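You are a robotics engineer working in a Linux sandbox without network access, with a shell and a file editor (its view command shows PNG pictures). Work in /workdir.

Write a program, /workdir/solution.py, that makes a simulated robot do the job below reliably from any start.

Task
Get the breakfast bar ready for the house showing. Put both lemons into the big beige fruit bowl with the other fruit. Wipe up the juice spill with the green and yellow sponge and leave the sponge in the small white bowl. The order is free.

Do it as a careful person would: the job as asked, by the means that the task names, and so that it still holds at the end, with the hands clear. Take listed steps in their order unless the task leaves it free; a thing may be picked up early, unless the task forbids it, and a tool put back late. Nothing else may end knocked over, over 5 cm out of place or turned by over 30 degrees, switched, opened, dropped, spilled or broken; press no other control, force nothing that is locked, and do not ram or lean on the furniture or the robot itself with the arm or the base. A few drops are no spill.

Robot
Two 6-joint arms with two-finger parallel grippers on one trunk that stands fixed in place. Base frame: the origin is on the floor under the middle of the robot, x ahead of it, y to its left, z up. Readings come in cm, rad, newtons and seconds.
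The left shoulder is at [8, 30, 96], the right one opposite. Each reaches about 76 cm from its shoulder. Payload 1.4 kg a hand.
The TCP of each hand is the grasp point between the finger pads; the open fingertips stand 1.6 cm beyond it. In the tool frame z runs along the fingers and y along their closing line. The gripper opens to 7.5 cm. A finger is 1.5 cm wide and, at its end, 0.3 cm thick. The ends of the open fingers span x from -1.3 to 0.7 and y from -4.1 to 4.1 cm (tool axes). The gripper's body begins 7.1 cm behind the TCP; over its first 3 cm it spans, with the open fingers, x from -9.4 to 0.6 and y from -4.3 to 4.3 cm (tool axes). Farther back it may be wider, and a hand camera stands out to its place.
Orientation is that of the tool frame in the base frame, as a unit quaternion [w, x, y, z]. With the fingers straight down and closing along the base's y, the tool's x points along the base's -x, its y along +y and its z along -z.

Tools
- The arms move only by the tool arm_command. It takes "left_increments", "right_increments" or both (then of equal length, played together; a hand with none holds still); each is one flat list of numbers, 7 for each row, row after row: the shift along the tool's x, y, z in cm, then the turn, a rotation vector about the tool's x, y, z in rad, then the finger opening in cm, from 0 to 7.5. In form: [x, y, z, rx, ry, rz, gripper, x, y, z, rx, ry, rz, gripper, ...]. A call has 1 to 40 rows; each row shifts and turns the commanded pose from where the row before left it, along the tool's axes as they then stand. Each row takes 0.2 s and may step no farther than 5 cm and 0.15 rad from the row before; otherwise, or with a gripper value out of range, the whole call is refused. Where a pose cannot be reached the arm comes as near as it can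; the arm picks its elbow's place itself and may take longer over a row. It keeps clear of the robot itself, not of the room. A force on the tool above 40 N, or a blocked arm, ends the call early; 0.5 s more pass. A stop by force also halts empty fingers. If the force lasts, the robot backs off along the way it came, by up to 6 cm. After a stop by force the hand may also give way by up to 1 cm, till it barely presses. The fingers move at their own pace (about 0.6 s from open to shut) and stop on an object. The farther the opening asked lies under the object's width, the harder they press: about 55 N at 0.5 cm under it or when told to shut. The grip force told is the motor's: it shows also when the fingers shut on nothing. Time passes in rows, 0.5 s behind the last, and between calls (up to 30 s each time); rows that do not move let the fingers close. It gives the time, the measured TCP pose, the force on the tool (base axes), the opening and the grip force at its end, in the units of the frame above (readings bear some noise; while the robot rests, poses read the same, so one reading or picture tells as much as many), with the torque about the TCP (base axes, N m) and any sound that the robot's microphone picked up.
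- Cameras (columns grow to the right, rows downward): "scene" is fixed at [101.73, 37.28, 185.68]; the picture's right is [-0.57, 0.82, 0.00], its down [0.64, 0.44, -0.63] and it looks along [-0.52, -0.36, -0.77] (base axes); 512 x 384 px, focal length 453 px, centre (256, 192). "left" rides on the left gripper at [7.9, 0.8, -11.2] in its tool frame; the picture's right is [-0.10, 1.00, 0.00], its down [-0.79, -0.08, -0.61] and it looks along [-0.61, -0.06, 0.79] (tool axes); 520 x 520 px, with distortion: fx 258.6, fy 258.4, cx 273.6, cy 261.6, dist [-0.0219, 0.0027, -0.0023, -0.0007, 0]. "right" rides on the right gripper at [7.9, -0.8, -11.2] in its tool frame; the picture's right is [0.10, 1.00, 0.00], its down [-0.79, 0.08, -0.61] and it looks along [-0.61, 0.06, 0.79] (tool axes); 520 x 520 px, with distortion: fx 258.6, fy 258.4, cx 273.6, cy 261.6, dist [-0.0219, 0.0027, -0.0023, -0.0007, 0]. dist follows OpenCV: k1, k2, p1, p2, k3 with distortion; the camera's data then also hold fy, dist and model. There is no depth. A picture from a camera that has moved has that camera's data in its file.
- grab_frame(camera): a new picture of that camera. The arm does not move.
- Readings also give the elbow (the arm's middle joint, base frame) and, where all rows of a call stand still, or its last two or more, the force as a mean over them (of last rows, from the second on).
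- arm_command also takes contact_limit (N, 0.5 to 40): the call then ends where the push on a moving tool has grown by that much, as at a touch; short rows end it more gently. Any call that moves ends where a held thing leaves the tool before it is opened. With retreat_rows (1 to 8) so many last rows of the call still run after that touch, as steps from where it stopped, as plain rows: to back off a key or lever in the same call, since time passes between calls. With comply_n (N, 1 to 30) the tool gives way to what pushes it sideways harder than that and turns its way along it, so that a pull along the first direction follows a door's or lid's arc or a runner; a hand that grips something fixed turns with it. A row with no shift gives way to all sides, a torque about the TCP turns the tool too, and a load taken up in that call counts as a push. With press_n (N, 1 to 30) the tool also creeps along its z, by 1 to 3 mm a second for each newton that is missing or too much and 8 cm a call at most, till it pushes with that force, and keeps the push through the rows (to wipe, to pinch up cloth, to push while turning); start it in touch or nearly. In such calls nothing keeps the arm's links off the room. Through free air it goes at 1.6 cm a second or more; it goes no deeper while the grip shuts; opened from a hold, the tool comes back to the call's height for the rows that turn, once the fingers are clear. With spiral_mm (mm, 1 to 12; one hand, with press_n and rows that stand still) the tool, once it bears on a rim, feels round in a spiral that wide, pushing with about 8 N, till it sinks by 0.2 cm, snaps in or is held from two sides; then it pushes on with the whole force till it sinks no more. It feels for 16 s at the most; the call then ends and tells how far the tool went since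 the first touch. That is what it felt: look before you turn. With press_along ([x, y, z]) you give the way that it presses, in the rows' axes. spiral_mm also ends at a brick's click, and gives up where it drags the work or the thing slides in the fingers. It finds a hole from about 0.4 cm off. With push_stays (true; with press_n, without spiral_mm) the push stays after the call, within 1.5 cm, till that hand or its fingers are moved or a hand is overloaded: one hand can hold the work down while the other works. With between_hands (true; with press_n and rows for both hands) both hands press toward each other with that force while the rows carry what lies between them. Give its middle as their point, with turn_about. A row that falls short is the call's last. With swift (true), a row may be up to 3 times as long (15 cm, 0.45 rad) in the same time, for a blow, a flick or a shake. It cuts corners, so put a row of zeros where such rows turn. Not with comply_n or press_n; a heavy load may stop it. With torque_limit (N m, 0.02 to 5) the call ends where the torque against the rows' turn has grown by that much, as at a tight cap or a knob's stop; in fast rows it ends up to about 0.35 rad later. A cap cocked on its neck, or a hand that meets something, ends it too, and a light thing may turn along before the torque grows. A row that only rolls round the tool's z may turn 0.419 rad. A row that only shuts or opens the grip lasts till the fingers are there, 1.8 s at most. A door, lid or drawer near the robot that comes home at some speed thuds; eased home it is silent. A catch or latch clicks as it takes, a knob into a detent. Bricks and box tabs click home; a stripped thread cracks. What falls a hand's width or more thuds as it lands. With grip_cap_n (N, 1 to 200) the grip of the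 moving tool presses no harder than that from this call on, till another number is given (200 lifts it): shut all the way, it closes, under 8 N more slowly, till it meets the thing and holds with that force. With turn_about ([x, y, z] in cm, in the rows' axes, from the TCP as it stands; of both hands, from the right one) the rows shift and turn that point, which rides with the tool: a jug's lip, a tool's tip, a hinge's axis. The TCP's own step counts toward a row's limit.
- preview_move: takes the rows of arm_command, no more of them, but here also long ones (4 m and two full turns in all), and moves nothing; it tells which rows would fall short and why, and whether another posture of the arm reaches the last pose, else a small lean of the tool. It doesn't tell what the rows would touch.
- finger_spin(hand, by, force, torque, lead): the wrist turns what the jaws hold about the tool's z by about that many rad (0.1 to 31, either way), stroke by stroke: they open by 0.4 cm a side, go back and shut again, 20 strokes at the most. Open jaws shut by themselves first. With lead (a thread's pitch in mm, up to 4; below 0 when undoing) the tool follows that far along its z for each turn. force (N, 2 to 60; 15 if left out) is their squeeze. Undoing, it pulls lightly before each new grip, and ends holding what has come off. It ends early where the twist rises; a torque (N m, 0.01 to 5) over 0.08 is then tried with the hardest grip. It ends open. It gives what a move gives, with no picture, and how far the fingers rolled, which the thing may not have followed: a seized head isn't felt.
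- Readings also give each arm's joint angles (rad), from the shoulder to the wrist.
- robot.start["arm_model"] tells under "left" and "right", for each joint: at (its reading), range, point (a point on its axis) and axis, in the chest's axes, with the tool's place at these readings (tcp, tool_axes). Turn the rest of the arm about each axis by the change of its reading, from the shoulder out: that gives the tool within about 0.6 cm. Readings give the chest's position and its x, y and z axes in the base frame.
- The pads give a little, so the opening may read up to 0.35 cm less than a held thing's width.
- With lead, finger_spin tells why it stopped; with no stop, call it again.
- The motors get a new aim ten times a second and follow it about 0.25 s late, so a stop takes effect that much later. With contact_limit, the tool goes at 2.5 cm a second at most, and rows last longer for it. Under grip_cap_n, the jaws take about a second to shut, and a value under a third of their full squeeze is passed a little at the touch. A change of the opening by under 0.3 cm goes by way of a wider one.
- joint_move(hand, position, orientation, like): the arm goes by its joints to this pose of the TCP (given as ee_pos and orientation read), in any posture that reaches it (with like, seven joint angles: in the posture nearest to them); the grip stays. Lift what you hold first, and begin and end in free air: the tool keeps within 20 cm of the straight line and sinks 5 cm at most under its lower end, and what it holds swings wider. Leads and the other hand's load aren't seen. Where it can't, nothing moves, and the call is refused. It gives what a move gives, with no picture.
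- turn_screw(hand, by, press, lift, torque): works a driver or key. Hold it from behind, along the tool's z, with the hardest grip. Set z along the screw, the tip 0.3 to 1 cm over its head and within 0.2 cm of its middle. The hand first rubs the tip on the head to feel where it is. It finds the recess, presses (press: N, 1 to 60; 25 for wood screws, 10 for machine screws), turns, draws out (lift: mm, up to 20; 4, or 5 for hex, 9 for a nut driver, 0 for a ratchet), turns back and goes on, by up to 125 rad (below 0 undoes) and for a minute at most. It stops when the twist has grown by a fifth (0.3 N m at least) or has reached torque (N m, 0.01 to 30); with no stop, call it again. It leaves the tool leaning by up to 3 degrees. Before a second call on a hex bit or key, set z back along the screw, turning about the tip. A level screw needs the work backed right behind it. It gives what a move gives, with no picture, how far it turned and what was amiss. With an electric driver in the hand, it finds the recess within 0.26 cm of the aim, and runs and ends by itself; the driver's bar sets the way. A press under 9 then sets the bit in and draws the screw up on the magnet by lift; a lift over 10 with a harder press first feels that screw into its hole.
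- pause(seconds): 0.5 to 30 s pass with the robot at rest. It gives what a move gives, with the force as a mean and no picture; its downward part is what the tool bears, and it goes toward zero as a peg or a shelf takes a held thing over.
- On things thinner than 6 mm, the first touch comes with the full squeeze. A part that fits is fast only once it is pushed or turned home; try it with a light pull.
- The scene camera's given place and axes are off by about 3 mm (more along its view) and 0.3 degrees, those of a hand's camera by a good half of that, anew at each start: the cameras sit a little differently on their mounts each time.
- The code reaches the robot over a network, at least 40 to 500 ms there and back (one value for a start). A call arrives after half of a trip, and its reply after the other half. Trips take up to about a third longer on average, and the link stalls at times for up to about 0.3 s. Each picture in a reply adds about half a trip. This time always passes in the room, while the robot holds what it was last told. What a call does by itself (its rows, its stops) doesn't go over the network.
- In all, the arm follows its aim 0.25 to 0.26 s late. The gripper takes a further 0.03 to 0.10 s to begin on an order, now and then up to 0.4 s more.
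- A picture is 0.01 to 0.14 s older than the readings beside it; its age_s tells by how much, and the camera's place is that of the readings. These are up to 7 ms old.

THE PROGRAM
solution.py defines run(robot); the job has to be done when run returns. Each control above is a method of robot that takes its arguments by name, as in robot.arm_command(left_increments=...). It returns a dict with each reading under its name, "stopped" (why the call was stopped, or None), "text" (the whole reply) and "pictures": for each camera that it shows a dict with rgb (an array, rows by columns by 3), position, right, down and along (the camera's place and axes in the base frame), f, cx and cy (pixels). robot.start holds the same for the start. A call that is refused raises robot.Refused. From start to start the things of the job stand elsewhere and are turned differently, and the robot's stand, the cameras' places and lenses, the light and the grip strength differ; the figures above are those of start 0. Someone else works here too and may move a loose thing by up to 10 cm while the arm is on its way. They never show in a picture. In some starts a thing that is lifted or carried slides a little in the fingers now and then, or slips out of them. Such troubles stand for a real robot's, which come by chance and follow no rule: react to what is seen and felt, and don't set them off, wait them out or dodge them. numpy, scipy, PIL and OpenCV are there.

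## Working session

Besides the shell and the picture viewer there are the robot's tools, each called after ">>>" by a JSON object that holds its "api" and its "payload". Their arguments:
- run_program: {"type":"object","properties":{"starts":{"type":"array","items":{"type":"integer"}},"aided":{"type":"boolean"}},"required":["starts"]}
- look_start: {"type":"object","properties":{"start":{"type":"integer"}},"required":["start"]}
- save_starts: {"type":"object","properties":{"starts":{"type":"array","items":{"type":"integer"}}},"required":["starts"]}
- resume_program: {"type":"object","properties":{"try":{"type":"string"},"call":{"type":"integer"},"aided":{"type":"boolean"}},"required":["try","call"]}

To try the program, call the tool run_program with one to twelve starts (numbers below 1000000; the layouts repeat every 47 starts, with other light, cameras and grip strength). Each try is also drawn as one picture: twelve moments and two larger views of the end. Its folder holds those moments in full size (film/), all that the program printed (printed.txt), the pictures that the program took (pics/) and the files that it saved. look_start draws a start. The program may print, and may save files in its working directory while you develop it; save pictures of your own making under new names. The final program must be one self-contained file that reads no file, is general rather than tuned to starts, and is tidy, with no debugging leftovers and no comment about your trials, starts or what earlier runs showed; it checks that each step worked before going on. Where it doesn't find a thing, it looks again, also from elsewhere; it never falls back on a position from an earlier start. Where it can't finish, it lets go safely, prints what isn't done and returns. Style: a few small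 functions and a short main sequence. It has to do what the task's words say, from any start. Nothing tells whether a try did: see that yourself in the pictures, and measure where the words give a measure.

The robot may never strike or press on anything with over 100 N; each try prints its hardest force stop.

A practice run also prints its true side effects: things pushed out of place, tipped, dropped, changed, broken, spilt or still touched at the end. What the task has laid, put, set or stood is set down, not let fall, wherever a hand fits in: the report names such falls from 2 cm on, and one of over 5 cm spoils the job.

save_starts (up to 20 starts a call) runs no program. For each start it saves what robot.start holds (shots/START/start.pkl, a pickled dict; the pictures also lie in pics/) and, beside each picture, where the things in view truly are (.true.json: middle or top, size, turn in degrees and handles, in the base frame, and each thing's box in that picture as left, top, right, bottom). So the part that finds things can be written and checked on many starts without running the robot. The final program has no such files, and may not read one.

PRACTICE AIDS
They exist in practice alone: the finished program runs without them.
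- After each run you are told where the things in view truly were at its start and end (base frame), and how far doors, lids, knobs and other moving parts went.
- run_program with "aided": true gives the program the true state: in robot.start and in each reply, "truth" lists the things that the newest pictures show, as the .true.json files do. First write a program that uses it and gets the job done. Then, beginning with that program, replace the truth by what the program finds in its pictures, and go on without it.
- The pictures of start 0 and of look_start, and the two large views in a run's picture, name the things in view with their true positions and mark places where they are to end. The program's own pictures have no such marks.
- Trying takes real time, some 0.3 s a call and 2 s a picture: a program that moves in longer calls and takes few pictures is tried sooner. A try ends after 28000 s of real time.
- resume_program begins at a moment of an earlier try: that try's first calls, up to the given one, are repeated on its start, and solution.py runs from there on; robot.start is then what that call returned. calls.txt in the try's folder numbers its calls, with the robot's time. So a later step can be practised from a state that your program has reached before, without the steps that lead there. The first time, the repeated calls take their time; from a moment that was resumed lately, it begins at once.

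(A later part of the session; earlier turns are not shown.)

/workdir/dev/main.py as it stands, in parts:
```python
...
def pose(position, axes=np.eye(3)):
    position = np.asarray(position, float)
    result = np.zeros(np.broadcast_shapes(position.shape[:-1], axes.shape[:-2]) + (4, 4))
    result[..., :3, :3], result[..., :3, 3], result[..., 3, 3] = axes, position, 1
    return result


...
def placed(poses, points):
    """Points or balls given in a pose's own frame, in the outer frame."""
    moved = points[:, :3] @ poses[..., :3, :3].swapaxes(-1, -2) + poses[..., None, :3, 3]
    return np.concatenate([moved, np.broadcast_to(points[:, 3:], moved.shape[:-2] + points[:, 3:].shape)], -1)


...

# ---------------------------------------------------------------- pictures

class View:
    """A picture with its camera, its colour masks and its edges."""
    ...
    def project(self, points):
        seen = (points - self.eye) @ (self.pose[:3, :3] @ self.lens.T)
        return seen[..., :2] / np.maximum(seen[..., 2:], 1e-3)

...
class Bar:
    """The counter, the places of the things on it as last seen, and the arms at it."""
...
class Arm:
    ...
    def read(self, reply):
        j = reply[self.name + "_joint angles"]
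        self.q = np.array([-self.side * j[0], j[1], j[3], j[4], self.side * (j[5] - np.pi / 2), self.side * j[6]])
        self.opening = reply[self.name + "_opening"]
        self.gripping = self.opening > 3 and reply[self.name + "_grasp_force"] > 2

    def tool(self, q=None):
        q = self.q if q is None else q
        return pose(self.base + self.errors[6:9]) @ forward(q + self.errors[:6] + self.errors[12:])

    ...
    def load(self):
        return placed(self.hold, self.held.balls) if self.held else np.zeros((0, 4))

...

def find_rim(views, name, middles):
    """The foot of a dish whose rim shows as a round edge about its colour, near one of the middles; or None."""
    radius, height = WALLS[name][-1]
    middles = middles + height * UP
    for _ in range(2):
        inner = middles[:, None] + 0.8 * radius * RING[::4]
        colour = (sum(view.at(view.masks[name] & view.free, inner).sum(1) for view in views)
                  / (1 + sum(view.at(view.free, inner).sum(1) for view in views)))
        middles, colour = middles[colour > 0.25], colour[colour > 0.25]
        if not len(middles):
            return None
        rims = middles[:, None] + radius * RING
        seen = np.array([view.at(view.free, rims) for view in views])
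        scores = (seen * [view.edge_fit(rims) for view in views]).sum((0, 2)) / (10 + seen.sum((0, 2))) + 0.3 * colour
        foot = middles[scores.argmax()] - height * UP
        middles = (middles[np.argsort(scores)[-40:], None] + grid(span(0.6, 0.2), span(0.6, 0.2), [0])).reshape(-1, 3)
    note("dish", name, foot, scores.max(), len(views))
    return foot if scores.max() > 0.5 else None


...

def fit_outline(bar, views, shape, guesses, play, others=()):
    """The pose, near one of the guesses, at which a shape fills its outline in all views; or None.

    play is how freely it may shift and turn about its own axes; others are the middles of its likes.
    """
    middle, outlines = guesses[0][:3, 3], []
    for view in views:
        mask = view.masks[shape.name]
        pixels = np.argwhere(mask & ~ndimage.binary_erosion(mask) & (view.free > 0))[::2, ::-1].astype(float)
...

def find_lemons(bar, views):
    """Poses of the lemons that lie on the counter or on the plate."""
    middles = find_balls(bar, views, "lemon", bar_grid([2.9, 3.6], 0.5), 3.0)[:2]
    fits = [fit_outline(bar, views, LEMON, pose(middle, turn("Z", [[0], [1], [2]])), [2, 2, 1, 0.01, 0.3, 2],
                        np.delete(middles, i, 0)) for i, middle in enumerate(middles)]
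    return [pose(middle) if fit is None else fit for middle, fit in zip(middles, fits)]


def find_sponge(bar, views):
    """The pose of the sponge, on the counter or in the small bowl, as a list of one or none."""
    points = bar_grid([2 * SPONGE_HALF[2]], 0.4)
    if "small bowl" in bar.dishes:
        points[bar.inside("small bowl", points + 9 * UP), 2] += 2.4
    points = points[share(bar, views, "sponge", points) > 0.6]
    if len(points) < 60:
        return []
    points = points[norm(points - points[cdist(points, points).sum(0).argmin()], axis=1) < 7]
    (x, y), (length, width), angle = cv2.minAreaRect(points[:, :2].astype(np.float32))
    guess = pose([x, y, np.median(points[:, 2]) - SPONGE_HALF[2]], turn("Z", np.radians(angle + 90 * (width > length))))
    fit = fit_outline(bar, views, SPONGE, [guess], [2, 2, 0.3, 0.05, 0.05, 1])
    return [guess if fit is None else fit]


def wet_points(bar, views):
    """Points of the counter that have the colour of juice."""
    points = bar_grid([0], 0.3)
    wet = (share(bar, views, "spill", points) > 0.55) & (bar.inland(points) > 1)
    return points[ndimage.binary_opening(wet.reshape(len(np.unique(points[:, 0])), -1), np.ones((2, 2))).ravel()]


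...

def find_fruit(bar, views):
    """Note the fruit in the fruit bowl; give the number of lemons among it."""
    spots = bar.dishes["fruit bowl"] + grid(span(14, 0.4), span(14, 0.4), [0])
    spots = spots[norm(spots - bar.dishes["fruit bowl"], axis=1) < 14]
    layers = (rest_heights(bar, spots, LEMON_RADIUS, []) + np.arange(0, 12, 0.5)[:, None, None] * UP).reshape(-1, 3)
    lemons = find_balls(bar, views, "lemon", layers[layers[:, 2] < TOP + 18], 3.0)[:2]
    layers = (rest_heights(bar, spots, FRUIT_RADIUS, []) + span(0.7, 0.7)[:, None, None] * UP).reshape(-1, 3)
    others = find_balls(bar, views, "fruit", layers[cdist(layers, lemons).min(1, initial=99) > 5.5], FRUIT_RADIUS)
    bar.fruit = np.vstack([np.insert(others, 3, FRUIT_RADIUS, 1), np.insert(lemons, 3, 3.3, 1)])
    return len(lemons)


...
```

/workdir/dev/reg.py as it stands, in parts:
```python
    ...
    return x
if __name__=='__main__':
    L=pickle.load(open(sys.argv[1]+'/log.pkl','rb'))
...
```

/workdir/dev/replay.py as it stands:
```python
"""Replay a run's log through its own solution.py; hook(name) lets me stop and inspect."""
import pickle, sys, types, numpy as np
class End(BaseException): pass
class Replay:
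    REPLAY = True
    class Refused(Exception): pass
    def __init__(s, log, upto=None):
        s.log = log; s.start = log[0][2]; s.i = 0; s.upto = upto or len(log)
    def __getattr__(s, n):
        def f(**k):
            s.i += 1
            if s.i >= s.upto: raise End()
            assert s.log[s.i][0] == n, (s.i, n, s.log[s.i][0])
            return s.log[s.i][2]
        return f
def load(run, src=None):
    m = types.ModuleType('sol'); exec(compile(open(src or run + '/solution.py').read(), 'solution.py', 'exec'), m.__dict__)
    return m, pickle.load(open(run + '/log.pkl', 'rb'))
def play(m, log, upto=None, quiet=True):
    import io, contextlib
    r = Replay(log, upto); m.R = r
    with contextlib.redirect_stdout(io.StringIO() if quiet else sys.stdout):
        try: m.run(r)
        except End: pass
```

```bash
cd /workdir && cat runs/009_start3/printed.txt | cut -c1-420 | head -50; echo; grep -v -E "calib|jump|grab_fr|ball fruit|true|pause|^#" runs/009_start5/printed.txt | cut -c1-220
```

```text
    ===== get_ready
    dish fruit bowl [72.4  0.2 92.5] 0.87 1
#1 r n=6 t=2.4 [39.74, -30.35, 102.95] F[6.3, -1.1, 2.1] o=7.49 g=0.1 
    q [-0.01  0.27  1.3   1.38 -0.    0.  ] true [ 39.75 -30.35 102.9 ] lag [-0.1  -0.09 -0.6 ]
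#2 l n=6 t=3.4 [24.73, 31.4, 87.79] F[0.4, 1.0, -1.4] o=7.49 g=0.0  left hand out of reach, approached as far as the arm can: row 1 (row 1: the arm would meet the robot's body; short by 2.5 cm and 0.087 rad)
Trouble: a pose was out of reach
    ===== get_ready
    dish fruit bowl [72.4  0.2 92.5] 0.87 1
#3 l n=6 t=4.6 [24.73, 31.4, 87.79] F[0.7, 1.0, -0.7] o=7.49 g=0.0  left hand out of reach, approached as far as the arm can: row 1 (row 1: the arm would meet the robot's body; short by 2.8 cm and 0.087 rad)
Trouble: a pose was out of reach
    ===== get_ready
    dish fruit bowl [72.4  0.2 92.5] 0.87 1
#4 l n=6 t=5.7 [24.74, 31.4, 87.79] F[-0.1, 0.3, -0.9] o=7.49 g=0.0  left hand out of reach, approached as far as the arm can: row 1 (row 1: the arm would meet the robot's body; short by 2.7 cm and 0.087 rad)
Trouble: a pose was out of reach
    ===== free_hands
#5 r n=7 t=8.7 [31.32, -35.96, 114.22] F[3.5, 1.2, 4.3] o=7.49 g=0.1 
    q [-0.23 -0.24  1.42  1.36 -0.   -0.01] true [ 31.33 -36.01 114.27] lag [0.25 0.39 0.62]
#6 l n=15 t=10.0 [24.74, 31.41, 87.8] F[0.7, -0.5, -1.4] o=7.49 g=0.1  left hand out of reach, approached as far as the arm can: row 1 (row 1: the arm would meet the robot's body; short by 2.7 cm and 0.017 rad)
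Trouble: a pose was out of reach
    ===== free_hands
#7 l n=15 t=11.2 [24.74, 31.41, 87.8] F[0.0, 0.0, -1.1] o=7.49 g=0.0  left hand out of reach, approached as far as the arm can: row 1 (row 1: the arm would meet the robot's body; short by 2.6 cm and 0.017 rad)
Trouble: a pose was out of reach
    ===== free_hands
#8 l n=15 t=12.2 [24.74, 31.41, 87.81] F[-0.1, 0.1, -1.2] o=7.49 g=0.0  left hand out of reach, approached as far as the arm can: row 1 (row 1: the arm would meet the robot's body; short by 2.9 cm and 0.017 rad)
Trouble: a pose was out of reach
    ===== free_hands
#9 l n=15 t=13.4 [24.74, 31.41, 87.81] F[0.4, -0.3, -0.5] o=7.49 g=0.0  left hand out of reach, approached as far as the arm can: row 1 (row 1: the arm would meet the robot's body; short by 2.6 cm and 0.017 rad)
Trouble: a pose was out of reach
    ===== free_hands
#10 l n=15 t=14.6 [24.74, 31.41, 87.81] F[0.7, -0.3, -0.5] o=7.49 g=0.0  left hand out of reach, approached as far as the arm can: row 1 (row 1: the arm would meet the robot's body; short by 2.7 cm and 0.017 rad)
Trouble: a pose was out of reach
    ===== free_hands
#11 l n=15 t=15.7 [24.75, 31.41, 87.82] F[0.0, 0.0, -0.6] o=7.49 g=0.1  left hand out of reach, approached as far as the arm can: row 1 (row 1: the arm would meet the robot's body; short by 2.6 cm and 0.017 rad)
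Trouble: a pose was out of reach
NOT DONE: both lemons in the fruit bowl
NOT DONE: spill wiped up
NOT DONE: sponge in the small bowl
NOT DONE: hands clear



                                                                                                                                                                                                                                                                                                                                                                                                                                    

    ===== get_ready
    dish fruit bowl [57.  11.6 92.5] 0.91 1
    dish fruit bowl [57.  11.6 92.5] 0.98 2
    look [ 49.  -18.4  92.5] side [-0.57 -0.34  0.75] -0.75
    look [ 49.  -18.4  92.5] side [-0.7   0.26  0.67] -0.67
    look [ 49.  -18.4  92.5] side [-0.22 -0.7   0.68] -0.54
    look [49.  41.6 92.5] side [-0.66  0.    0.75] -0.75
    look [49.  41.6 92.5] side [-0.35  0.52  0.78] -0.59
    look [49.  41.6 92.5] side [-0.48 -0.61  0.63] -0.63
    dish small bowl [ 45.8 -40.2  92.5] 1.05 7
    dish plate [50.8 41.8 92.5] 0.6 7
    fit sponge [ 42.83 -12.54  94.13] [-1.    0.01  0.  ] 513 [0.05 0.07 0.15] [ 0.17  0.14  0.05  0.01 -0.   -0.01]
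    ball lemon [54.  42.5 96.1] 0.62
    ball lemon [45.  44.5 96.1] 0.56
    fit lemon [54.21 42.48 96.07] [ 0.76  0.65 -0.02] 269 [0.09 0.12 0.22] [ 0.21 -0.02 -0.03 -0.    0.02  0.7 ]
    fit lemon [45.02 44.43 96.32] [ 0.95 -0.06 -0.29] 336 [0.1  0.14 0.26] [-0.05 -0.06  0.22  0.    0.36 -1.02]
    spill 541 [array([ 56.61, -14.39,  92.5 ])] [7.2 8.7 0. ]
    ===== put_away_lemons
    look [ 57.    11.6  101.92] side [-0.78 -0.04  0.63] -0.63
    look [ 57.    11.6  101.92] side [-0.51  0.58  0.64] -0.64
    dish fruit bowl [56.8 12.  92.5] 0.72 3
    look [54.21 42.48 96.07] side [-0.55  0.24  0.8 ] -0.8
    look [54.21 42.48 96.07] side [-0.36 -0.48  0.8 ] -0.8
    look [54.21 42.48 96.07] side [-0.83 -0.22  0.51] -0.51
    ball lemon [45.  44.5 96.1] 0.66
    ball lemon [54.  42.5 96.1] 0.6
    fit lemon [45.01 44.38 96.31] [ 0.97 -0.06 -0.23] 316 [0.05 0.09 0.16] [-0.09 -0.07  0.21 -0.    0.28 -1.04]
    fit lemon [54.25 42.4  96.02] [0.79 0.61 0.08] 257 [0.08 0.14 0.21] [ 0.05 -0.27 -0.08 -0.   -0.08 -0.34]
    dish plate [50.8 41.6 92.5] 0.81 4
    plan 0.17 0.38 [44.81 44.43 96.09] y [0.13 0.99 0.09] z [ 0.75 -0.04 -0.67] gap 0.73
    dish fruit bowl [56.2 12.2 92.5] 0.82 2
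    dish small bowl [ 46.  -40.2  92.5] 1.01 2
    fit lemon [44.54 44.47 96.59] [ 0.97 -0.06 -0.23] 114 [0.07 0.11 0.15] [-0.53  0.03  0.16 -0.   -0.    0.  ]
    fit lemon [44.52 44.22 96.58] [ 0.97 -0.06 -0.23] 121 [0.05 0.08 0.15] [ 0.   -0.25 -0.04  0.    0.    0.  ]
    hollows [[-10.0, 7.0, 11.3], [-12.0, -1.8, 10.9], [1.0, 5.0, 11.2], [2.5, 10.2, 8.6], [0.0, -0.5, 10.2], [0.5, -3.2, 10.6], [-3.2, -11.8, 11.0], [9.8, -0.5, 7.9]]
    plan 0.67 0.67 [ 57.16   9.66 103.57] y [ 0.64  0.77 -0.01] z [ 0.54 -0.45 -0.71] gap 1.0
    fit lemon [ 54.5   11.09 110.61] [ 0.79 -0.57 -0.23] 161 [0.44 0.72 1.67] [-0.03 -0.24 -0.52  0.   -0.06  0.  ]
    dish fruit bowl [56.4 11.8 92.5] 0.73 2
    dish small bowl [ 46.2 -40.2  92.5] 0.76 2
    ===== put_away_lemons
    look [ 56.8   12.   101.92] side [-0.74  0.2   0.64] -0.64
    look [ 56.8   12.   101.92] side [-0.35  0.7   0.62] -0.62
    dish fruit bowl [57.  11.  92.5] 0.59 3
    ball lemon [ 57.   11.4 103.2] 0.49
    look [54.25 42.4  96.02] side [-0.55  0.24  0.8 ] -0.8
    look [54.25 42.4  96.02] side [-0.36 -0.48  0.8 ] -0.8
    look [54.25 42.4  96.02] side [-0.83 -0.21  0.51] -0.51
    ball lemon [54.5 42.5 96.1] 0.6
    ball lemon [51.5 13.5 96.1] 0.29
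    fit lemon [54.25 42.32 95.94] [0.75 0.66 0.02] 259 [0.09 0.15 0.21] [-0.28  0.11 -0.16  0.   -0.02 -0.27]
    fit lemon [52.12 13.85 96.98] [-0.66  0.75 -0.  ] 42 [0.08 0.16 0.24] [ 0.06 -0.71  0.88  0.    0.01  0.29]
    dish plate [50.8 41.6 92.5] 0.96 4
    plan 0.06 0.33 [54.07 42.16 95.77] y [-0.63  0.77 -0.07] z [ 0.49  0.33 -0.81] gap 0.7
    dish fruit bowl [56.8 11.6 92.5] 0.9 2
    dish small bowl [ 46.  -40.2  92.5] 1.01 2
    fit lemon [54.07 42.29 96.15] [0.75 0.66 0.02] 135 [0.05 0.07 0.17] [-0.16  0.09  0.21  0.   -0.   -0.  ]
    fit lemon [53.89 42.46 96.09] [0.75 0.66 0.02] 143 [0.04 0.07 0.13] [-0.03  0.25 -0.06 -0.   -0.   -0.  ]
    hollows [[-10.5, 7.8, 12.5], [-12.2, -1.0, 11.1], [-5.8, -0.8, 13.0], [-3.8, 4.5, 13.5], [1.8, 10.8, 9.1], [0.8, 6.8, 11.5], [-2.2, -5.0, 12.8], [-3.8, -11.2, 10.6]]
    plan 1.67 1.71 [ 46.29  18.03 106.01] y [0.35 0.94 0.  ] z [ 0.55 -0.2  -0.81] gap 0.88
    fit lemon [ 43.58  18.81 113.04] [ 0.96 -0.28  0.02] 151 [0.24 0.36 0.79] [-0.98 -0.45  0.01  0.    0.02  0.04]
    dish fruit bowl [56.8 11.6 92.5] 0.76 2
    dish small bowl [ 46.  -40.2  92.5] 1.01 2
    ===== put_away_lemons
    look [ 57.    11.   101.92] side [-0.74  0.21  0.64] -0.64
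    look [ 57.    11.   101.92] side [-0.33  0.74  0.59] -0.59
    dish fruit bowl [56.4 11.4 92.5] 0.69 3
    ball lemon [ 47.2   18.2  104.88] 0.61
    ball lemon [ 56.8  11.4 103.2] 0.44
    ===== free_hands
    ===== wipe_up_spill
    look [ 45.8  -40.2   96.52] side [-0.29  0.06  0.95] -0.77
    look [ 45.8  -40.2   96.52] side [-0.07  0.54  0.84] -0.56
    dish small bowl [ 45.8 -40.2  92.5] 1.1 3
    look [ 56.61 -14.39  92.5 ] side [-0.56  0.22  0.8 ] -0.8
    look [ 56.61 -14.39  92.5 ] side [-0.34 -0.5   0.8 ] -0.8
    spill 570 [array([ 56.61, -14.35,  92.5 ])] [7.2 9.3 0. ]
    look [ 42.83 -12.54  94.13] side [-0.1  -0.52  0.85] -0.85
    look [ 42.83 -12.54  94.13] side [-0.61 -0.07  0.79] -0.79
    fit sponge [ 42.83 -12.5   94.12] [-1.    0.    0.02] 323 [0.06 0.1  0.16] [-0.03  0.1   0.04  0.02 -0.02 -0.  ]
    strokes 0.2 inf -1.0 [[-7, -3], [-7, -3], [-7, -3], [-7, -3], [-7, -3], [-7, -3], [-7, -3], [-7, -3], [-7, -3], [-7, -3], [-7, -3], [-7, -3]] -1.0
    strokes 0.26 inf -1.0 [[-7, -3], [-7, -3], [-7, -3], [-7, -3], [-7, -3], [-7, -3], [-7, -3], [-7, -3], [-7, -3], [-7, -3], [-7, -3], [-7, -3]] -1.0
    strokes 0.32 inf -1.0 [[-2, -3], [-6, -3], [-7, -3], [-7, -3], [-7, -3], [-7, -3], [-7, -3], [-7, -3], [-7, -3], [-7, -3], [-7, -3], [-7, -3]] -1.0
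    strokes 0.38 4.25 0.2 [[-1, 0], [-4, 1], [-7, 2], [-6, 3], [-3, 1], [0, 0], [-1, 0], [-3, -1], [-6, 0], [-6, -2], [-3, -2], [-2, -1]] 0.31
    strokes 0.44 1.49 -0.2 [[0, 0], [0, 0], [-4, 0], [-4, -1], [-1, 0], [0, 0], [0, -1], [-2, -1], [-5, -1], [-5, -3], [-2, -2], [-2, -2]] 0.31
    strokes 0.5 0.73 -0.2 [[0, 0], [0, 0], [-2, 0], [-3, 0], [0, 0], [0, 0], [0, -1], [0, -1], [-3, -1], [-4, -2], [-2, -2], [-2, -2]] 0.13
    strokes 0.56 0.4 -0.4 [[0, 0], [0, 0], [0, 0], [-1, 0], [0, 0], [0, 0], [0, -1], [1, 0], [-2, -1], [-3, -2], [1, -2], [2, -2]] 0.48
    strokes 0.62 0.28 0.4 [[1, 0], [0, 0], [-1, 1], [-1, 0], [0, 0], [0, 0], [0, 0], [-1, 0], [-2, -1], [-3, -2], [-2, -1], [0, 0]] 0.39
    strokes 0.68 0.21 0.6 [[2, 1], [0, 0], [-2, 1], [-1, 0], [0, 0], [1, 1], [0, 0], [0, 0], [-2, -1], [-3, -1], [-1, 0], [0, 0]] 1.06
    strokes 0.74 0.15 0.4 [[1, 1], [0, 0], [0, 0], [0, 0], [0, 0], [0, 0], [0, 0], [0, 0], [-2, -1], [-3, -2], [-1, -1], [0, 0]] 1.33
    strokes 0.8 0.11 0.4 [[1, 1], [0, 0], [0, 0], [0, 0], [0, 0], [0, 0], [0, 0], [0, 0], [-1, -1], [-3, -1], [-1, 0], [0, 0]] 1.2
    strokes 0.86 0.08 0.4 [[1, 0], [0, 0], [0, 0], [0, 0], [0, 0], [0, 0], [0, 0], [0, 0], [-1, -1], [-2, -1], [-1, 0], [0, 0]] 1.06
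    strokes 0.92 0.05 0.4 [[1, 0], [0, 0], [0, 0], [0, 0], [0, 0], [0, 0], [0, 0], [0, 0], [-1, 0], [-2, -1], [0, 0], [0, 0]] 1.6
    strokes 0.98 0.04 0.4 [[0, 0], [0, 0], [0, 0], [0, 0], [0, 0], [0, 0], [0, 0], [0, 0], [0, 0], [-2, -1], [0, 0], [0, 0]] 1.95
    plan 0.21 0.21 [ 42.85 -12.49  95.12] y [ 0.    1.   -0.02] z [ 0.61 -0.02 -0.79] gap 1.02
    dish fruit bowl [56.8 11.2 92.5] 0.75 2
    dish small bowl [ 46.  -40.2  92.5] 1.02 2
    fit sponge [ 42.83 -12.54  94.13] [-1.    0.01  0.02] 215 [0.03 0.05 0.08] [-0.01  0.04  0.01 -0.   -0.   -0.  ]
    fit sponge [ 42.75 -12.76  94.16] [-1.    0.01  0.02] 228 [0.03 0.06 0.08] [ 0.09  0.22  0.02 -0.01 -0.   -0.  ]
Trouble: stopped in row 1 (right hand): the held thing left the tool; the commanded pose is now the measured one
    ===== wipe_up_spill
    look [ 45.8  -40.2   96.52] side [-0.29  0.06  0.95] -0.77
    look [ 45.8  -40.2   96.52] side [-0.07  0.54  0.84] -0.56
    dish small bowl [ 45.8 -40.2  92.5] 1.12 3
    look [ 56.61 -14.35  92.5 ] side [-0.56  0.22  0.8 ] -0.8
    look [ 56.61 -14.35  92.5 ] side [-0.34 -0.5   0.8 ] -0.8
    spill 631 [array([ 56.57, -14.7 ,  92.5 ])] [ 7.5 11.1  0. ]
    look [ 42.83 -12.5   94.12] side [-0.1  -0.52  0.85] -0.85
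    look [ 42.83 -12.5   94.12] side [-0.61 -0.07  0.79] -0.79
    fit sponge [ 41.7  -12.87  94.15] [-1.   -0.01  0.03] 330 [0.07 0.1  0.15] [-0.1   0.07  0.07  0.02 -0.03  0.01]
    strokes 0.2 inf -1.0 [[-7, -3], [-7, -3], [-7, -3], [-7, -3], [-7, -3], [-7, -3], [-7, -3], [-7, -3], [-7, -3], [-7, -3], [-7, -3], [-7, -3]] -1.0
    strokes 0.26 inf -1.0 [[-4, -3], [-7, -3], [-7, -3], [-7, -3], [-7, -3], [-7, -3], [-7, -3], [-7, -3], [-7, -3], [-7, -3], [-7, -3], [-7, -3]] -1.0
    strokes 0.32 inf -1.0 [[-2, -2], [-3, -3], [-7, -3], [-7, -3], [-7, -3], [-7, -3], [-7, -3], [-7, -3], [-7, -3], [-7, -3], [-7, -3], [-7, -3]] -1.0
    strokes 0.38 4.64 -0.2 [[0, 0], [-2, 0], [-6, 0], [-6, 0], [-2, -1], [0, 0], [0, 0], [-3, 0], [-7, 0], [-7, -3], [-4, -2], [-2, -2]] 0.48
    strokes 0.44 1.76 -0.2 [[0, 0], [0, 0], [-4, 0], [-4, 0], [-1, 0], [0, 0], [0, 0], [-1, -1], [-5, 0], [-6, -2], [-2, -2], [-2, -2]] 0.31
    strokes 0.5 0.66 -0.2 [[0, 0], [0, 0], [-2, 0], [-2, -1], [0, 0], [0, 0], [0, 0], [0, -1], [-3, -1], [-4, -2], [-2, -2], [-2, -2]] 0.22
    strokes 0.56 0.4 -0.4 [[0, 0], [0, 0], [0, 0], [0, 0], [0, 0], [0, 0], [1, 0], [0, 0], [-2, 0], [-3, -2], [1, -2], [2, -2]] 0.48
    strokes 0.62 0.3 0.4 [[1, 1], [0, 0], [-2, 0], [-1, 0], [0, 0], [0, 0], [0, 0], [-1, 0], [-2, -1], [-3, -2], [-2, -1], [0, 0]] 0.31
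    strokes 0.68 0.23 0.4 [[1, 1], [0, 0], [0, 0], [0, 0], [0, 0], [0, 0], [0, 0], [0, 0], [-2, -1], [-3, -2], [-1, -1], [0, 0]] 0.71
    strokes 0.74 0.17 0.4 [[1, 1], [0, 0], [0, 0], [0, 0], [0, 0], [0, 0], [0, 0], [0, 0], [-2, -1], [-3, -2], [-1, -1], [0, 0]] 1.15
    strokes 0.8 0.12 0.4 [[1, 1], [0, 0], [0, 0], [0, 0], [0, 0], [0, 0], [0, 0], [0, 0], [-1, -1], [-3, -1], [-1, 0], [0, 0]] 1.11
    strokes 0.86 0.09 0.4 [[1, 1], [0, 0], [0, 0], [0, 0], [0, 0], [0, 0], [0, 0], [0, 0], [-1, -1], [-3, -1], [0, 0], [0, 0]] 1.6
    strokes 0.92 0.06 0.4 [[1, 1], [0, 0], [0, 0], [0, 0], [0, 0], [0, 0], [0, 0], [0, 0], [-1, 0], [-2, -1], [0, 0], [0, 0]] 1.51
    strokes 0.98 0.04 0.4 [[1, 0], [0, 0], [0, 0], [0, 0], [0, 0], [0, 0], [0, 0], [0, 0], [0, 0], [-2, -1], [0, 0], [0, 0]] 1.95
    plan 0.23 0.23 [ 41.73 -12.85  95.16] y [-0.01  1.   -0.02] z [ 0.6  -0.01 -0.8 ] gap 1.05
    dish fruit bowl [57.  11.6 92.5] 0.78 2
    dish small bowl [ 46.  -40.2  92.5] 1.01 2
    fit sponge [ 41.65 -12.85  94.17] [-1.   -0.01  0.03] 221 [0.02 0.04 0.07] [ 0.05 -0.02  0.01 -0.    0.   -0.  ]
    fit sponge [ 41.6 -13.   94.2] [-1.   -0.    0.03] 235 [0.03 0.05 0.08] [ 0.05  0.15  0.03 -0.   -0.   -0.  ]
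    strokes 0.68 0.23 0.4 [[1, 1], [0, 0], [0, 0], [0, 0], [0, 0], [0, 0], [0, 0], [0, 0], [-2, -1], [-3, -2], [-2, 0], [0, 0]] 0.71
    fit sponge [ 54.91 -20.48 101.07] [0.77 0.63 0.06] 212 [0.06 0.11 0.22] [ 0.46 -0.1  -0.72  0.   -0.03  0.01]
    hold [0.72 0.   0.82] [ 0.81 -0.1   1.67]
    dish fruit bowl [56.8 11.4 92.5] 0.78 2
    dish small bowl [ 46.  -40.2  92.5] 0.99 2
    ===== wipe_up_spill
    look [ 56.57 -14.7   92.5 ] side [-0.45 -0.48  0.75] -0.74
    look [ 56.57 -14.7   92.5 ] side [-0.64  0.15  0.75] -0.74
    left over 0 0 0
    ===== put_away_sponge
    look [ 45.8  -40.2   96.52] side [-0.28  0.28  0.92] -0.11
    look [ 45.8  -40.2   96.52] side [-0.74 -0.12  0.66] -0.1
    dish small bowl [ 45.8 -40.2  92.5] 0.92 3
    plan 1.0 1.0 [ 45.36 -40.09  98.3 ] y [0.25 0.97 0.  ] z [ 0.62 -0.16 -0.76] gap 1.63
    fit sponge [ 43.01 -39.41 103.7 ] [ 0.97 -0.24  0.04] 213 [0.09 0.14 0.24] [-0.15 -0.06  0.1  -0.   -0.02  0.  ]
    hold [0.81 0.   1.67] [ 0.87 -0.06  1.5 ]
    dish fruit bowl [57.  11.6 92.5] 0.92 2
    dish small bowl [ 45.8 -40.2  92.5] 0.82 2
    ===== put_away_sponge
    look [ 45.8  -40.2   96.52] side [-0.29  0.06  0.95] -0.77
    look [ 45.8  -40.2   96.52] side [-0.07  0.54  0.84] -0.56
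    dish small bowl [55.2 40.4 92.5] 0.56 3
    look [55.2  40.4  96.52] side [-0.19 -0.28  0.94] -0.75
    look [55.2  40.4  96.52] side [-0.41  0.29  0.87] -0.68
    dish small bowl [35.4 11.  92.5] 0.47 3
    look [ 48.   -25.    96.52] side [-0.55 -0.27  0.79] -0.79
    look [ 48.   -25.    96.52] side [-0.51  0.31  0.8 ] -0.78
    dish small bowl [ 46.  -40.4  92.5] 0.89 3
    look [ 46.   -40.4   96.52] side [-0.18  0.28  0.94] -0.75
    look [ 46.   -40.4   96.52] side [-0.42 -0.27  0.87] -0.68
    dish small bowl [ 45.6 -40.2  92.5] 0.95 3
    fit sponge [ 45.64 -40.28  96.63] [-0.96  0.29 -0.  ] 267 [0.05 0.09 0.17] [-0.14  0.23  0.15 -0.04  0.   -0.02]
    ===== free_hands
Done: both lemons in the fruit bowl
Done: spill wiped up
Done: sponge in the small bowl
Done: hands clear



                                                                                                                                                                                                                            
```

```bash
cd /workdir && export OMP_NUM_THREADS=1 OPENBLAS_NUM_THREADS=1 && cat > dev/harvest.py <<'EOF'
"""Replay a run and store the inputs of the finders for offline work."""
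import sys; sys.path.insert(0,'/workdir/dev')
from replay import *
import copy, time
def harvest(run):
    m,log=load('/workdir/runs/'+run)
    rec=[]; B=[]
    init=m.Bar.__init__
    def bi(s,r): init(s,r); B.append(s)
    m.Bar.__init__=bi
    vi=m.View.__init__
    def v_init(s,p): vi(s,p); s.call=m.R.i; s.picture=p
    m.View.__init__=v_init
    def snap():
        b=B[0]; return dict(dishes=dict(b.dishes),edges=b.edges,fruit=b.fruit.copy(),spill=b.spill.copy(),held=b.arm.held and b.arm.held.name,tool=b.arm.tool(),loose=copy.deepcopy(b.loose),truth=log[m.R.i][2].get('truth'),call=m.R.i)
    def sv(vs): return [dict(picture=v.picture,pose=v.pose.copy(),free=np.packbits(v.free),call=v.call) for v in vs]
    def wrap(name,vi):
        f0=getattr(m,name)
        def f(*a,**k):
            s=snap(); r=f0(*a,**k)
            rec.append(dict(fn=name,views=sv(a[vi]),args=[getattr(x,'name',x) for x in a[vi+1:]],result=r,bar=s,fruit=B[0].fruit.copy(),run=run)); return r
        setattr(m,name,f)
    for n,i in (('find_rim',0),('fit_outline',1),('find_lemons',1),('find_sponge',1),('wet_points',1),('find_fruit',1)): wrap(n,i)
    play(m,log)
    pickle.dump(rec,open('/workdir/runs/'+run+'/rec.pkl','wb'))
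    print(run,len(rec),m.R.i,len(log))
def module():
    m=types.ModuleType('cur'); m.note=lambda *a: None
    exec(compile(open('/workdir/dev/main.py').read(),'main.py','exec'),m.__dict__); return m
def revive(m,r):
    b=m.Bar.__new__(m.Bar); b.__dict__.update(copy.deepcopy(r['bar'])); vs=[]
    for d in r['views']:
        v=m.View(d['picture']); v.pose=d['pose']; v.free=np.unpackbits(d['free']).reshape(v.free.shape); v.call=d['call']; vs.append(v)
    return b,vs
def recs(run): return pickle.load(open('/workdir/runs/'+run+'/rec.pkl','rb'))
def overlay(m,v,mask,pts=None):
    import cv2
    im=v.rgb.copy(); M=v.masks[mask]
    im[M&~m.ndimage.binary_erosion(M)]=(255,0,255)
    im[v.free==0]=im[v.free==0]*0.6
    if pts is not None:
        for p in v.project(np.reshape(pts,(-1,3))): cv2.circle(im,p.clip(-9,999).astype(int).tolist(),1,(0,0,255),-1)
    out=np.zeros((520,520,3),np.uint8); out[:im.shape[0],:im.shape[1]]=im
    cv2.putText(out,str(v.call),(5,15),0,0.5,(0,255,255)); return out
def sheet(ims,cols,size=400,path='/tmp/m.png'):
    import cv2
    ims=[cv2.resize(i,(size,size),interpolation=cv2.INTER_AREA) for i in ims]
    ims+=[0*ims[0]]*(-len(ims)%cols)
    cv2.imwrite(path,np.vstack([np.hstack(ims[i:i+cols]) for i in range(0,len(ims),cols)])[...,::-1])
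np.set_printoptions(precision=2,suppress=True,linewidth=200)
if __name__=='__main__':
    for r in sys.argv[1:]: harvest(r)
EOF
time python dev/harvest.py 009_start5
cat > /tmp/t3.py <<'EOF'
import sys; sys.path.insert(0,'/workdir/dev')
from harvest import *
m=module(); R=recs('009_start5'); ims=[]
for r in R:
    if r['fn']=='fit_outline' and r['bar']['held']:
        b,vs=revive(m,r); sh=m.LEMON if r['args'][0]=='lemon' else m.SPONGE
        ims.append(overlay(m,vs[0],r['args'][0],m.placed(r['args'][1][0],sh.skin)))
for r in R:
    if r['fn']=='find_rim' and r['args'][0]=='small bowl' and r['result'] is not None and r['result'][1]>0:
        b,vs=revive(m,r); ims+=[overlay(m,v,'small bowl') for v in vs[:2]]
r=[r for r in R if r['fn']=='wet_points'][2]; b,vs=revive(m,r); ims+=[overlay(m,v,'spill',r['result'][::3]) for v in vs]
r=[r for r in R if r['fn']=='wet_points'][3]; b,vs=revive(m,r); ims+=[overlay(m,v,'spill',b.spill[::13]) for v in vs]
sheet(ims,4)
s=pickle.load(open('/workdir/shots/3/start.pkl','rb')); print(s['left_joint angles'],s['left_ee_pos'],s['left_orientation'])
EOF
python /tmp/t3.py
```

```text
009_start5 68 203 204
[0.009, -0.894, 0.0, 2.854, 0.475, 1.59, -0.286] [24.74, 31.42, 87.79] [0.341, 0.134, 0.929, 0.057]
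real	2m38.596s
user	1m56.219s
sys	0m43.038s
```

View /tmp/m.png

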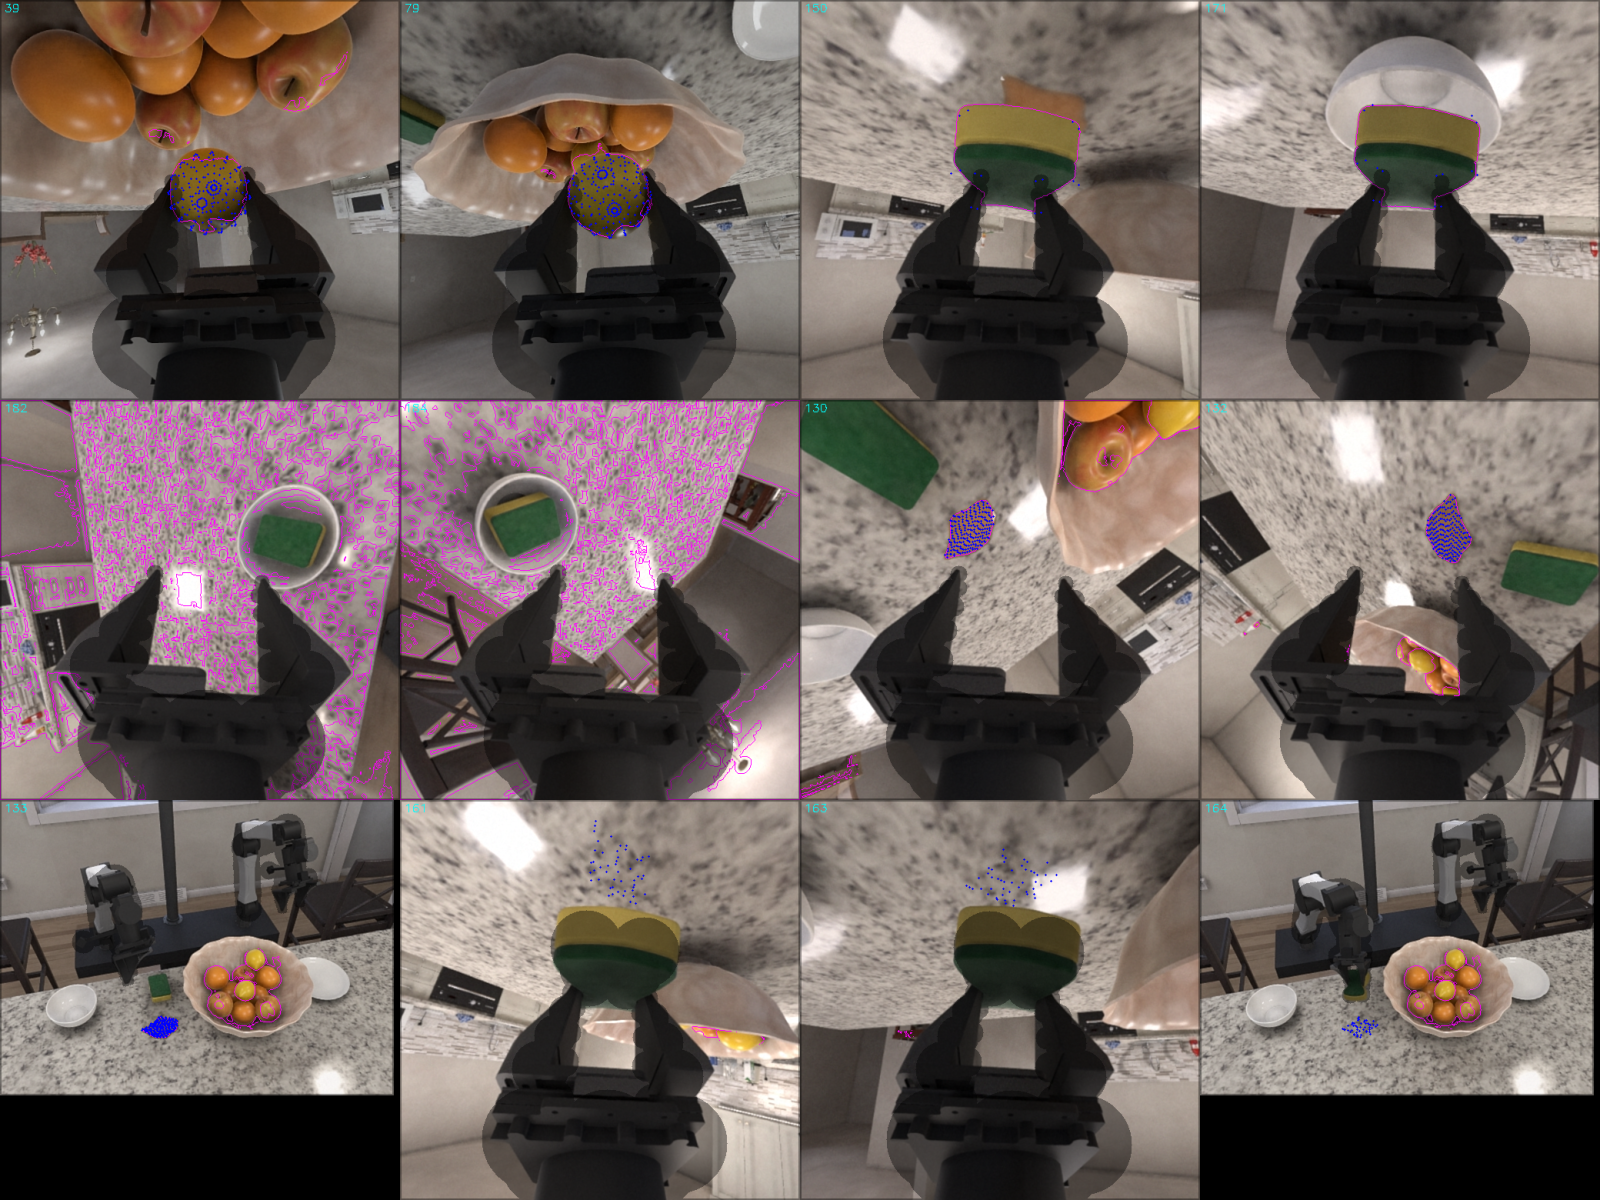

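```bash
cd /workdir && export OMP_NUM_THREADS=1 && cat > /tmp/t4.py <<'EOF'
import sys; sys.path.insert(0,'/workdir/dev')
from harvest import *
import cv2
m=module(); log=pickle.load(open('/workdir/runs/009_start5/log.pkl','rb')); ims=[]
t=0
for i,(n,k,r) in enumerate(log):
    t=r.get('t',t)
    if 'scene' in (r.get('pictures') or {}):
        v=m.View(r['pictures']['scene']); u,w=v.project(np.array([53,-14.4,92.5])).astype(int)
        im=cv2.resize(v.rgb[w-45:w+45,u-45:u+45],(260,260),interpolation=cv2.INTER_CUBIC); cv2.putText(im,f'{i} t={t}',(5,15),0,0.5,(0,0,255)); ims.append(im)
sheet(ims[:24],6,260)
EOF
python /tmp/t4.py; grep -A12 -B8 "^Trouble" runs/009_start5/printed.txt | cut -c1-200
```

```text
    jump [0. 0. 0.] [ 0.  -0.2  0.2  2.6 -0.1 -1.7] [ 0.9  0.5 -0.1 -0.  -0.  -0.1] [0.01 0.01 0.02 0.06 0.   0.09]
    fit sponge [ 42.75 -12.76  94.16] [-1.    0.01  0.02] 228 [0.03 0.06 0.08] [ 0.09  0.22  0.02 -0.01 -0.   -0.  ]
#116 r n=5 t=254.8 [42.95, -13.0, 95.97] F[0.2, 0.4, 2.6] o=7.5 g=0.2 
    q [ 0.53  0.11  1.89  0.5  -0.34 -0.4 ] true [ 42.89 -12.91  95.36] lag [ 0.13 -0.17  0.2 ]
#117 r n=1 t=255.5 [42.9, -12.86, 95.51] F[-2.7, -1.7, -1.3] o=7.5 g=0.1 
    q [ 0.53  0.12  1.89  0.5  -0.33 -0.4 ] true [ 42.83 -12.78  94.96] lag [ 0.04 -0.01 -0.25]
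#118 r n=1 t=258.1 [43.03, -12.79, 95.66] F[3.4, 2.5, 2.2] o=4.38 g=6.2 stopped in row 1 (right hand): the held thing left the tool; the commanded pose is now the measured one
#119 pause t=260.1 o=7.45 g=0.1 o=4.01 g=7.6
Trouble: stopped in row 1 (right hand): the held thing left the tool; the commanded pose is now the measured one
    ===== wipe_up_spill
#120 r n=6 t=261.9 [41.37, -12.79, 99.6] F[-0.2, -1.1, -3.5] o=4.01 g=6.7 
    q [ 0.55  0.06  1.79  0.68 -0.34 -0.41] true [ 41.29 -12.74  98.99] lag [-0.06 -0.11 -0.82]
#121 r n=1 t=262.6 [41.31, -12.7, 100.33] F[1.1, -0.7, -3.6] o=4.01 g=7.1 
    q [ 0.55  0.05  1.78  0.69 -0.34 -0.41] true [ 41.24 -12.7   99.65] lag [-0.1  -0.05  0.  ]
#122 r n=1 t=263.6 [41.33, -12.7, 100.38] F[-0.1, -0.6, -1.7] o=7.5 g=0.0 
#123 pause t=264.6 o=7.45 g=0.0 o=7.5 g=0.1
    look [ 45.8  -40.2   96.52] side [-0.29  0.06  0.95] -0.77
#124 r n=15 t=270.4 [43.63, -35.86, 120.53] F[-3.5, 0.3, -5.2] o=7.5 g=0.1 
    q [ 0.16  0.12  1.05  1.34 -0.51  1.34] true [ 43.6  -35.53 119.84] lag [-0.44  0.14  0.38]
#125 grab_frame {'camera': 'right'}
    calib 93 0.56 1.26
```

View /tmp/m.png

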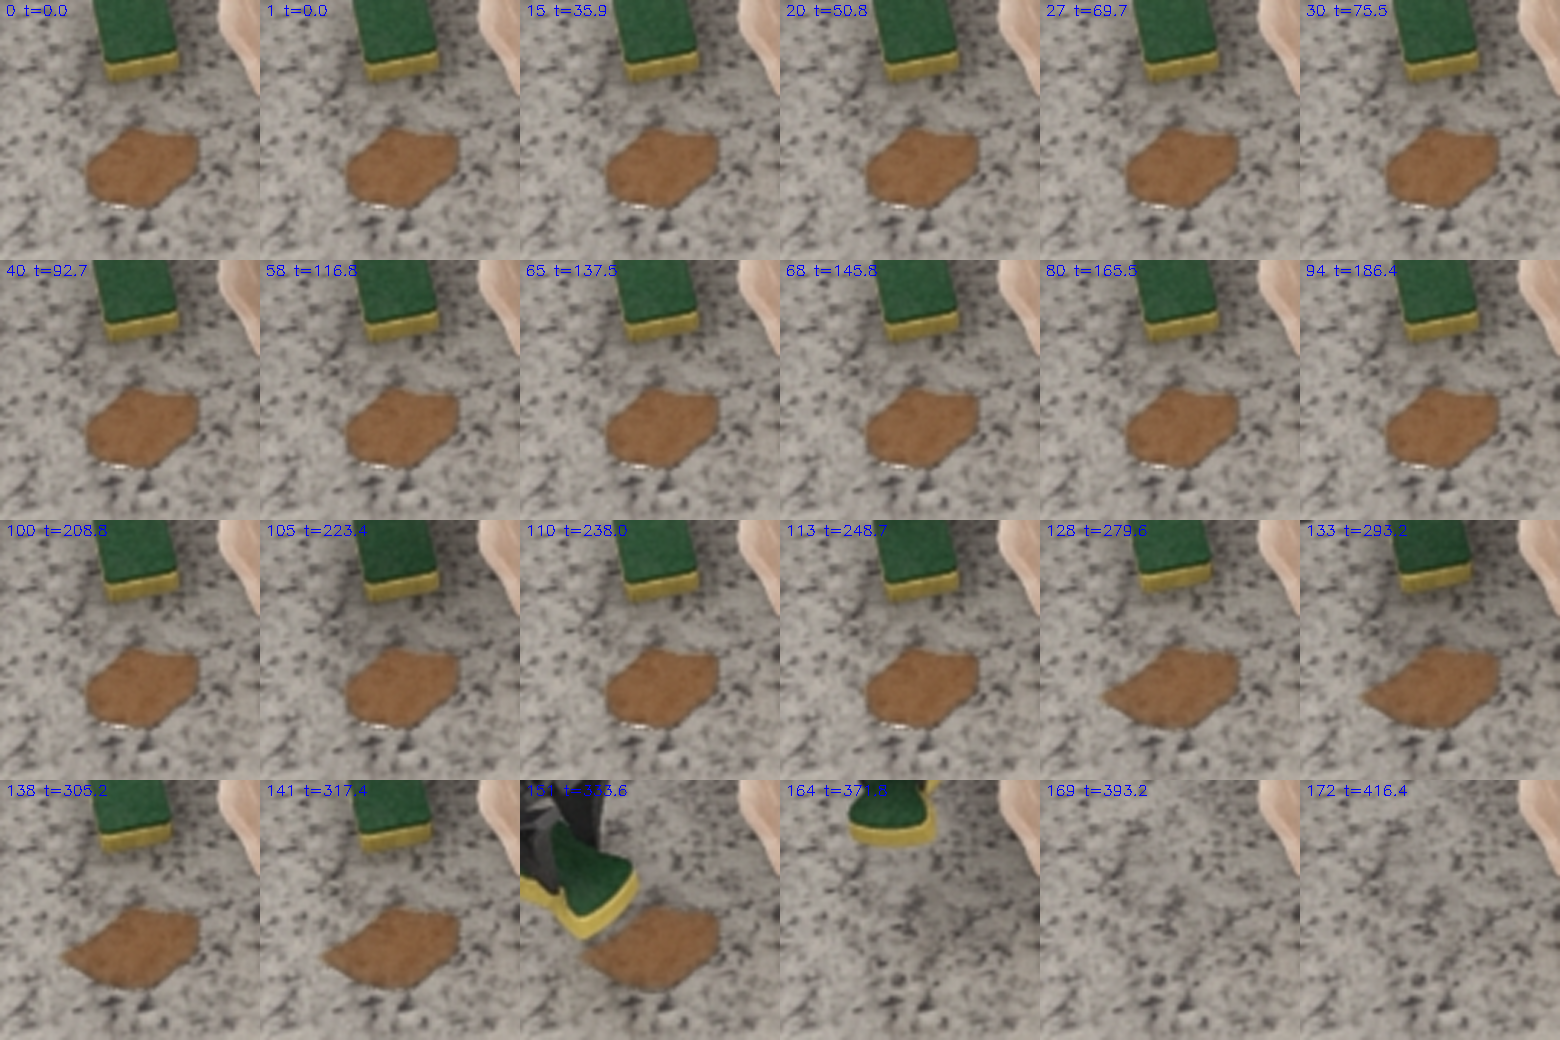

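```bash
cd /workdir && cat > solution.py <<'EOF'
import numpy as np
from scipy.spatial.transform import Rotation
def run(robot):
    w,x,y,z=robot.start['left_orientation']; R=Rotation.from_quat([x,y,z,w]).as_matrix()
    for d in [(0,0,0),(.3,0,0),(1,0,0),(2.5,0,0),(4.9,0,0),(0,0,1),(0,0,4.9),(3,0,3),(3,0,-3),(0,4,0),(0,-4,0),(-1,0,0),(0,0,-2)]:
        r=robot.preview_move(left_increments=[*(R.T@d),0,0,0,7.5]); print(d,r['text'][:330].replace('\n',' | '))
    for t in [(0.14,0,0),(-.14,0,0),(0,.14,0),(0,-.14,0),(0,0,.14),(0,0,-.14)]:
        r=robot.preview_move(left_increments=[0,0,0,*t,7.5]); print('rot',t,r['text'][:330].replace('\n',' | '))
    print('\n'*3+' '*2500)
EOF
python - <<'EOF'
import pickle
for i in range(20):
    s=pickle.load(open(f'/workdir/shots/{i}/start.pkl','rb')); print(i,s['left_ee_pos'],s['left_joint angles'],s['right_ee_pos'],s['right_joint angles'])
EOF
```

```text
0 [30.5, 29.93, 88.77] [0.0, 0.133, 0.0, 2.058, 0.949, 1.566, -0.003] [30.56, -30.26, 88.38] [-0.005, 0.14, 0.0, 2.066, 0.935, 1.578, -0.003]
1 [34.92, 51.17, 89.16] [-0.562, 0.494, 0.0, 1.559, 1.072, 1.58, -0.562] [30.59, -30.06, 88.39] [-0.003, 0.14, 0.0, 2.066, 0.934, 1.567, -0.003]
2 [32.98, 53.32, 88.62] [-0.639, 0.494, 0.0, 1.58, 1.058, 1.573, -0.634] [30.48, -30.04, 88.39] [-0.003, 0.14, 0.0, 2.066, 0.937, 1.566, -0.003]
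3 [24.74, 31.42, 87.79] [0.009, -0.894, 0.0, 2.854, 0.475, 1.59, -0.286] [39.88, -30.28, 88.55] [-0.005, 0.464, 0.0, 1.627, 1.042, 1.576, 0.0]
4 [32.88, 53.41, 88.59] [-0.639, 0.494, 0.0, 1.581, 1.058, 1.58, -0.635] [30.52, -30.24, 88.4] [-0.003, 0.14, 0.0, 2.066, 0.935, 1.58, -0.003]
5 [25.38, 48.91, 103.12] [-0.668, 0.113, 0.0, 1.497, 1.503, 1.576, -0.668] [23.67, -46.34, 103.48] [-0.632, 0.023, 0.0, 1.583, 1.529, 1.58, -0.628]
6 [32.16, 54.21, 88.7] [-0.667, 0.489, 0.0, 1.587, 1.056, 1.58, -0.663] [30.68, -29.87, 88.45] [0.002, 0.138, 0.0, 2.065, 0.932, 1.562, -0.005]
7 [32.69, 53.58, 88.62] [-0.648, 0.492, 0.0, 1.583, 1.059, 1.573, -0.646] [30.34, -30.15, 88.44] [-0.003, 0.14, 0.0, 2.066, 0.946, 1.574, -0.005]
8 [23.15, 50.34, 103.29] [-0.749, 0.105, 0.0, 1.504, 1.525, 1.583, -0.749] [23.62, -46.24, 103.43] [-0.632, 0.024, 0.0, 1.585, 1.531, 1.578, -0.625]
9 [27.89, 44.6, 88.54] [-0.504, 0.175, 0.0, 2.018, 0.944, 1.576, -0.504] [29.88, -24.2, 88.43] [0.201, 0.134, 0.0, 2.072, 0.934, 1.566, 0.19]
10 [21.63, 52.07, 103.2] [-0.827, 0.098, 0.0, 1.513, 1.51, 1.581, -0.827] [23.66, -46.27, 103.46] [-0.632, 0.023, 0.0, 1.583, 1.531, 1.576, -0.627]
11 [30.17, 30.24, 88.9] [-0.005, 0.133, 0.0, 2.056, 0.969, 1.576, -0.003] [30.68, -29.98, 88.48] [-0.002, 0.138, 0.0, 2.065, 0.934, 1.566, -0.005]
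12 [24.57, 48.87, 103.23] [-0.684, 0.108, 0.0, 1.501, 1.524, 1.58, -0.681] [23.64, -46.27, 103.44] [-0.632, 0.024, 0.0, 1.585, 1.531, 1.58, -0.625]
13 [27.66, 45.34, 103.25] [-0.531, 0.127, 0.0, 1.48, 1.527, 1.576, -0.527] [23.68, -46.25, 103.46] [-0.632, 0.024, 0.0, 1.585, 1.529, 1.578, -0.627]
14 [30.28, 29.95, 88.6] [0.005, 0.136, 0.0, 2.063, 0.953, 1.576, -0.005] [30.29, -30.16, 88.45] [-0.003, 0.14, 0.0, 2.068, 0.944, 1.574, -0.009]
15 [27.71, 45.27, 103.22] [-0.529, 0.127, 0.0, 1.48, 1.527, 1.573, -0.525] [23.61, -46.22, 103.41] [-0.632, 0.024, 0.0, 1.585, 1.531, 1.578, -0.627]
16 [24.98, 48.47, 103.26] [-0.661, 0.112, 0.0, 1.499, 1.525, 1.585, -0.66] [23.72, -46.4, 103.49] [-0.632, 0.023, 0.0, 1.583, 1.525, 1.581, -0.627]
17 [24.8, 48.51, 103.28] [-0.665, 0.106, 0.0, 1.503, 1.525, 1.585, -0.661] [23.6, -46.33, 103.47] [-0.632, 0.024, 0.0, 1.585, 1.531, 1.583, -0.621]
18 [27.77, 45.26, 103.24] [-0.522, 0.131, 0.0, 1.477, 1.527, 1.583, -0.518] [23.85, -46.17, 103.39] [-0.632, 0.024, 0.0, 1.585, 1.527, 1.567, -0.628]
19 [30.58, 30.22, 88.44] [-0.005, 0.14, 0.0, 2.065, 0.935, 1.576, -0.005] [30.61, -30.07, 88.46] [-0.005, 0.138, 0.0, 2.066, 0.934, 1.564, -0.005]
```

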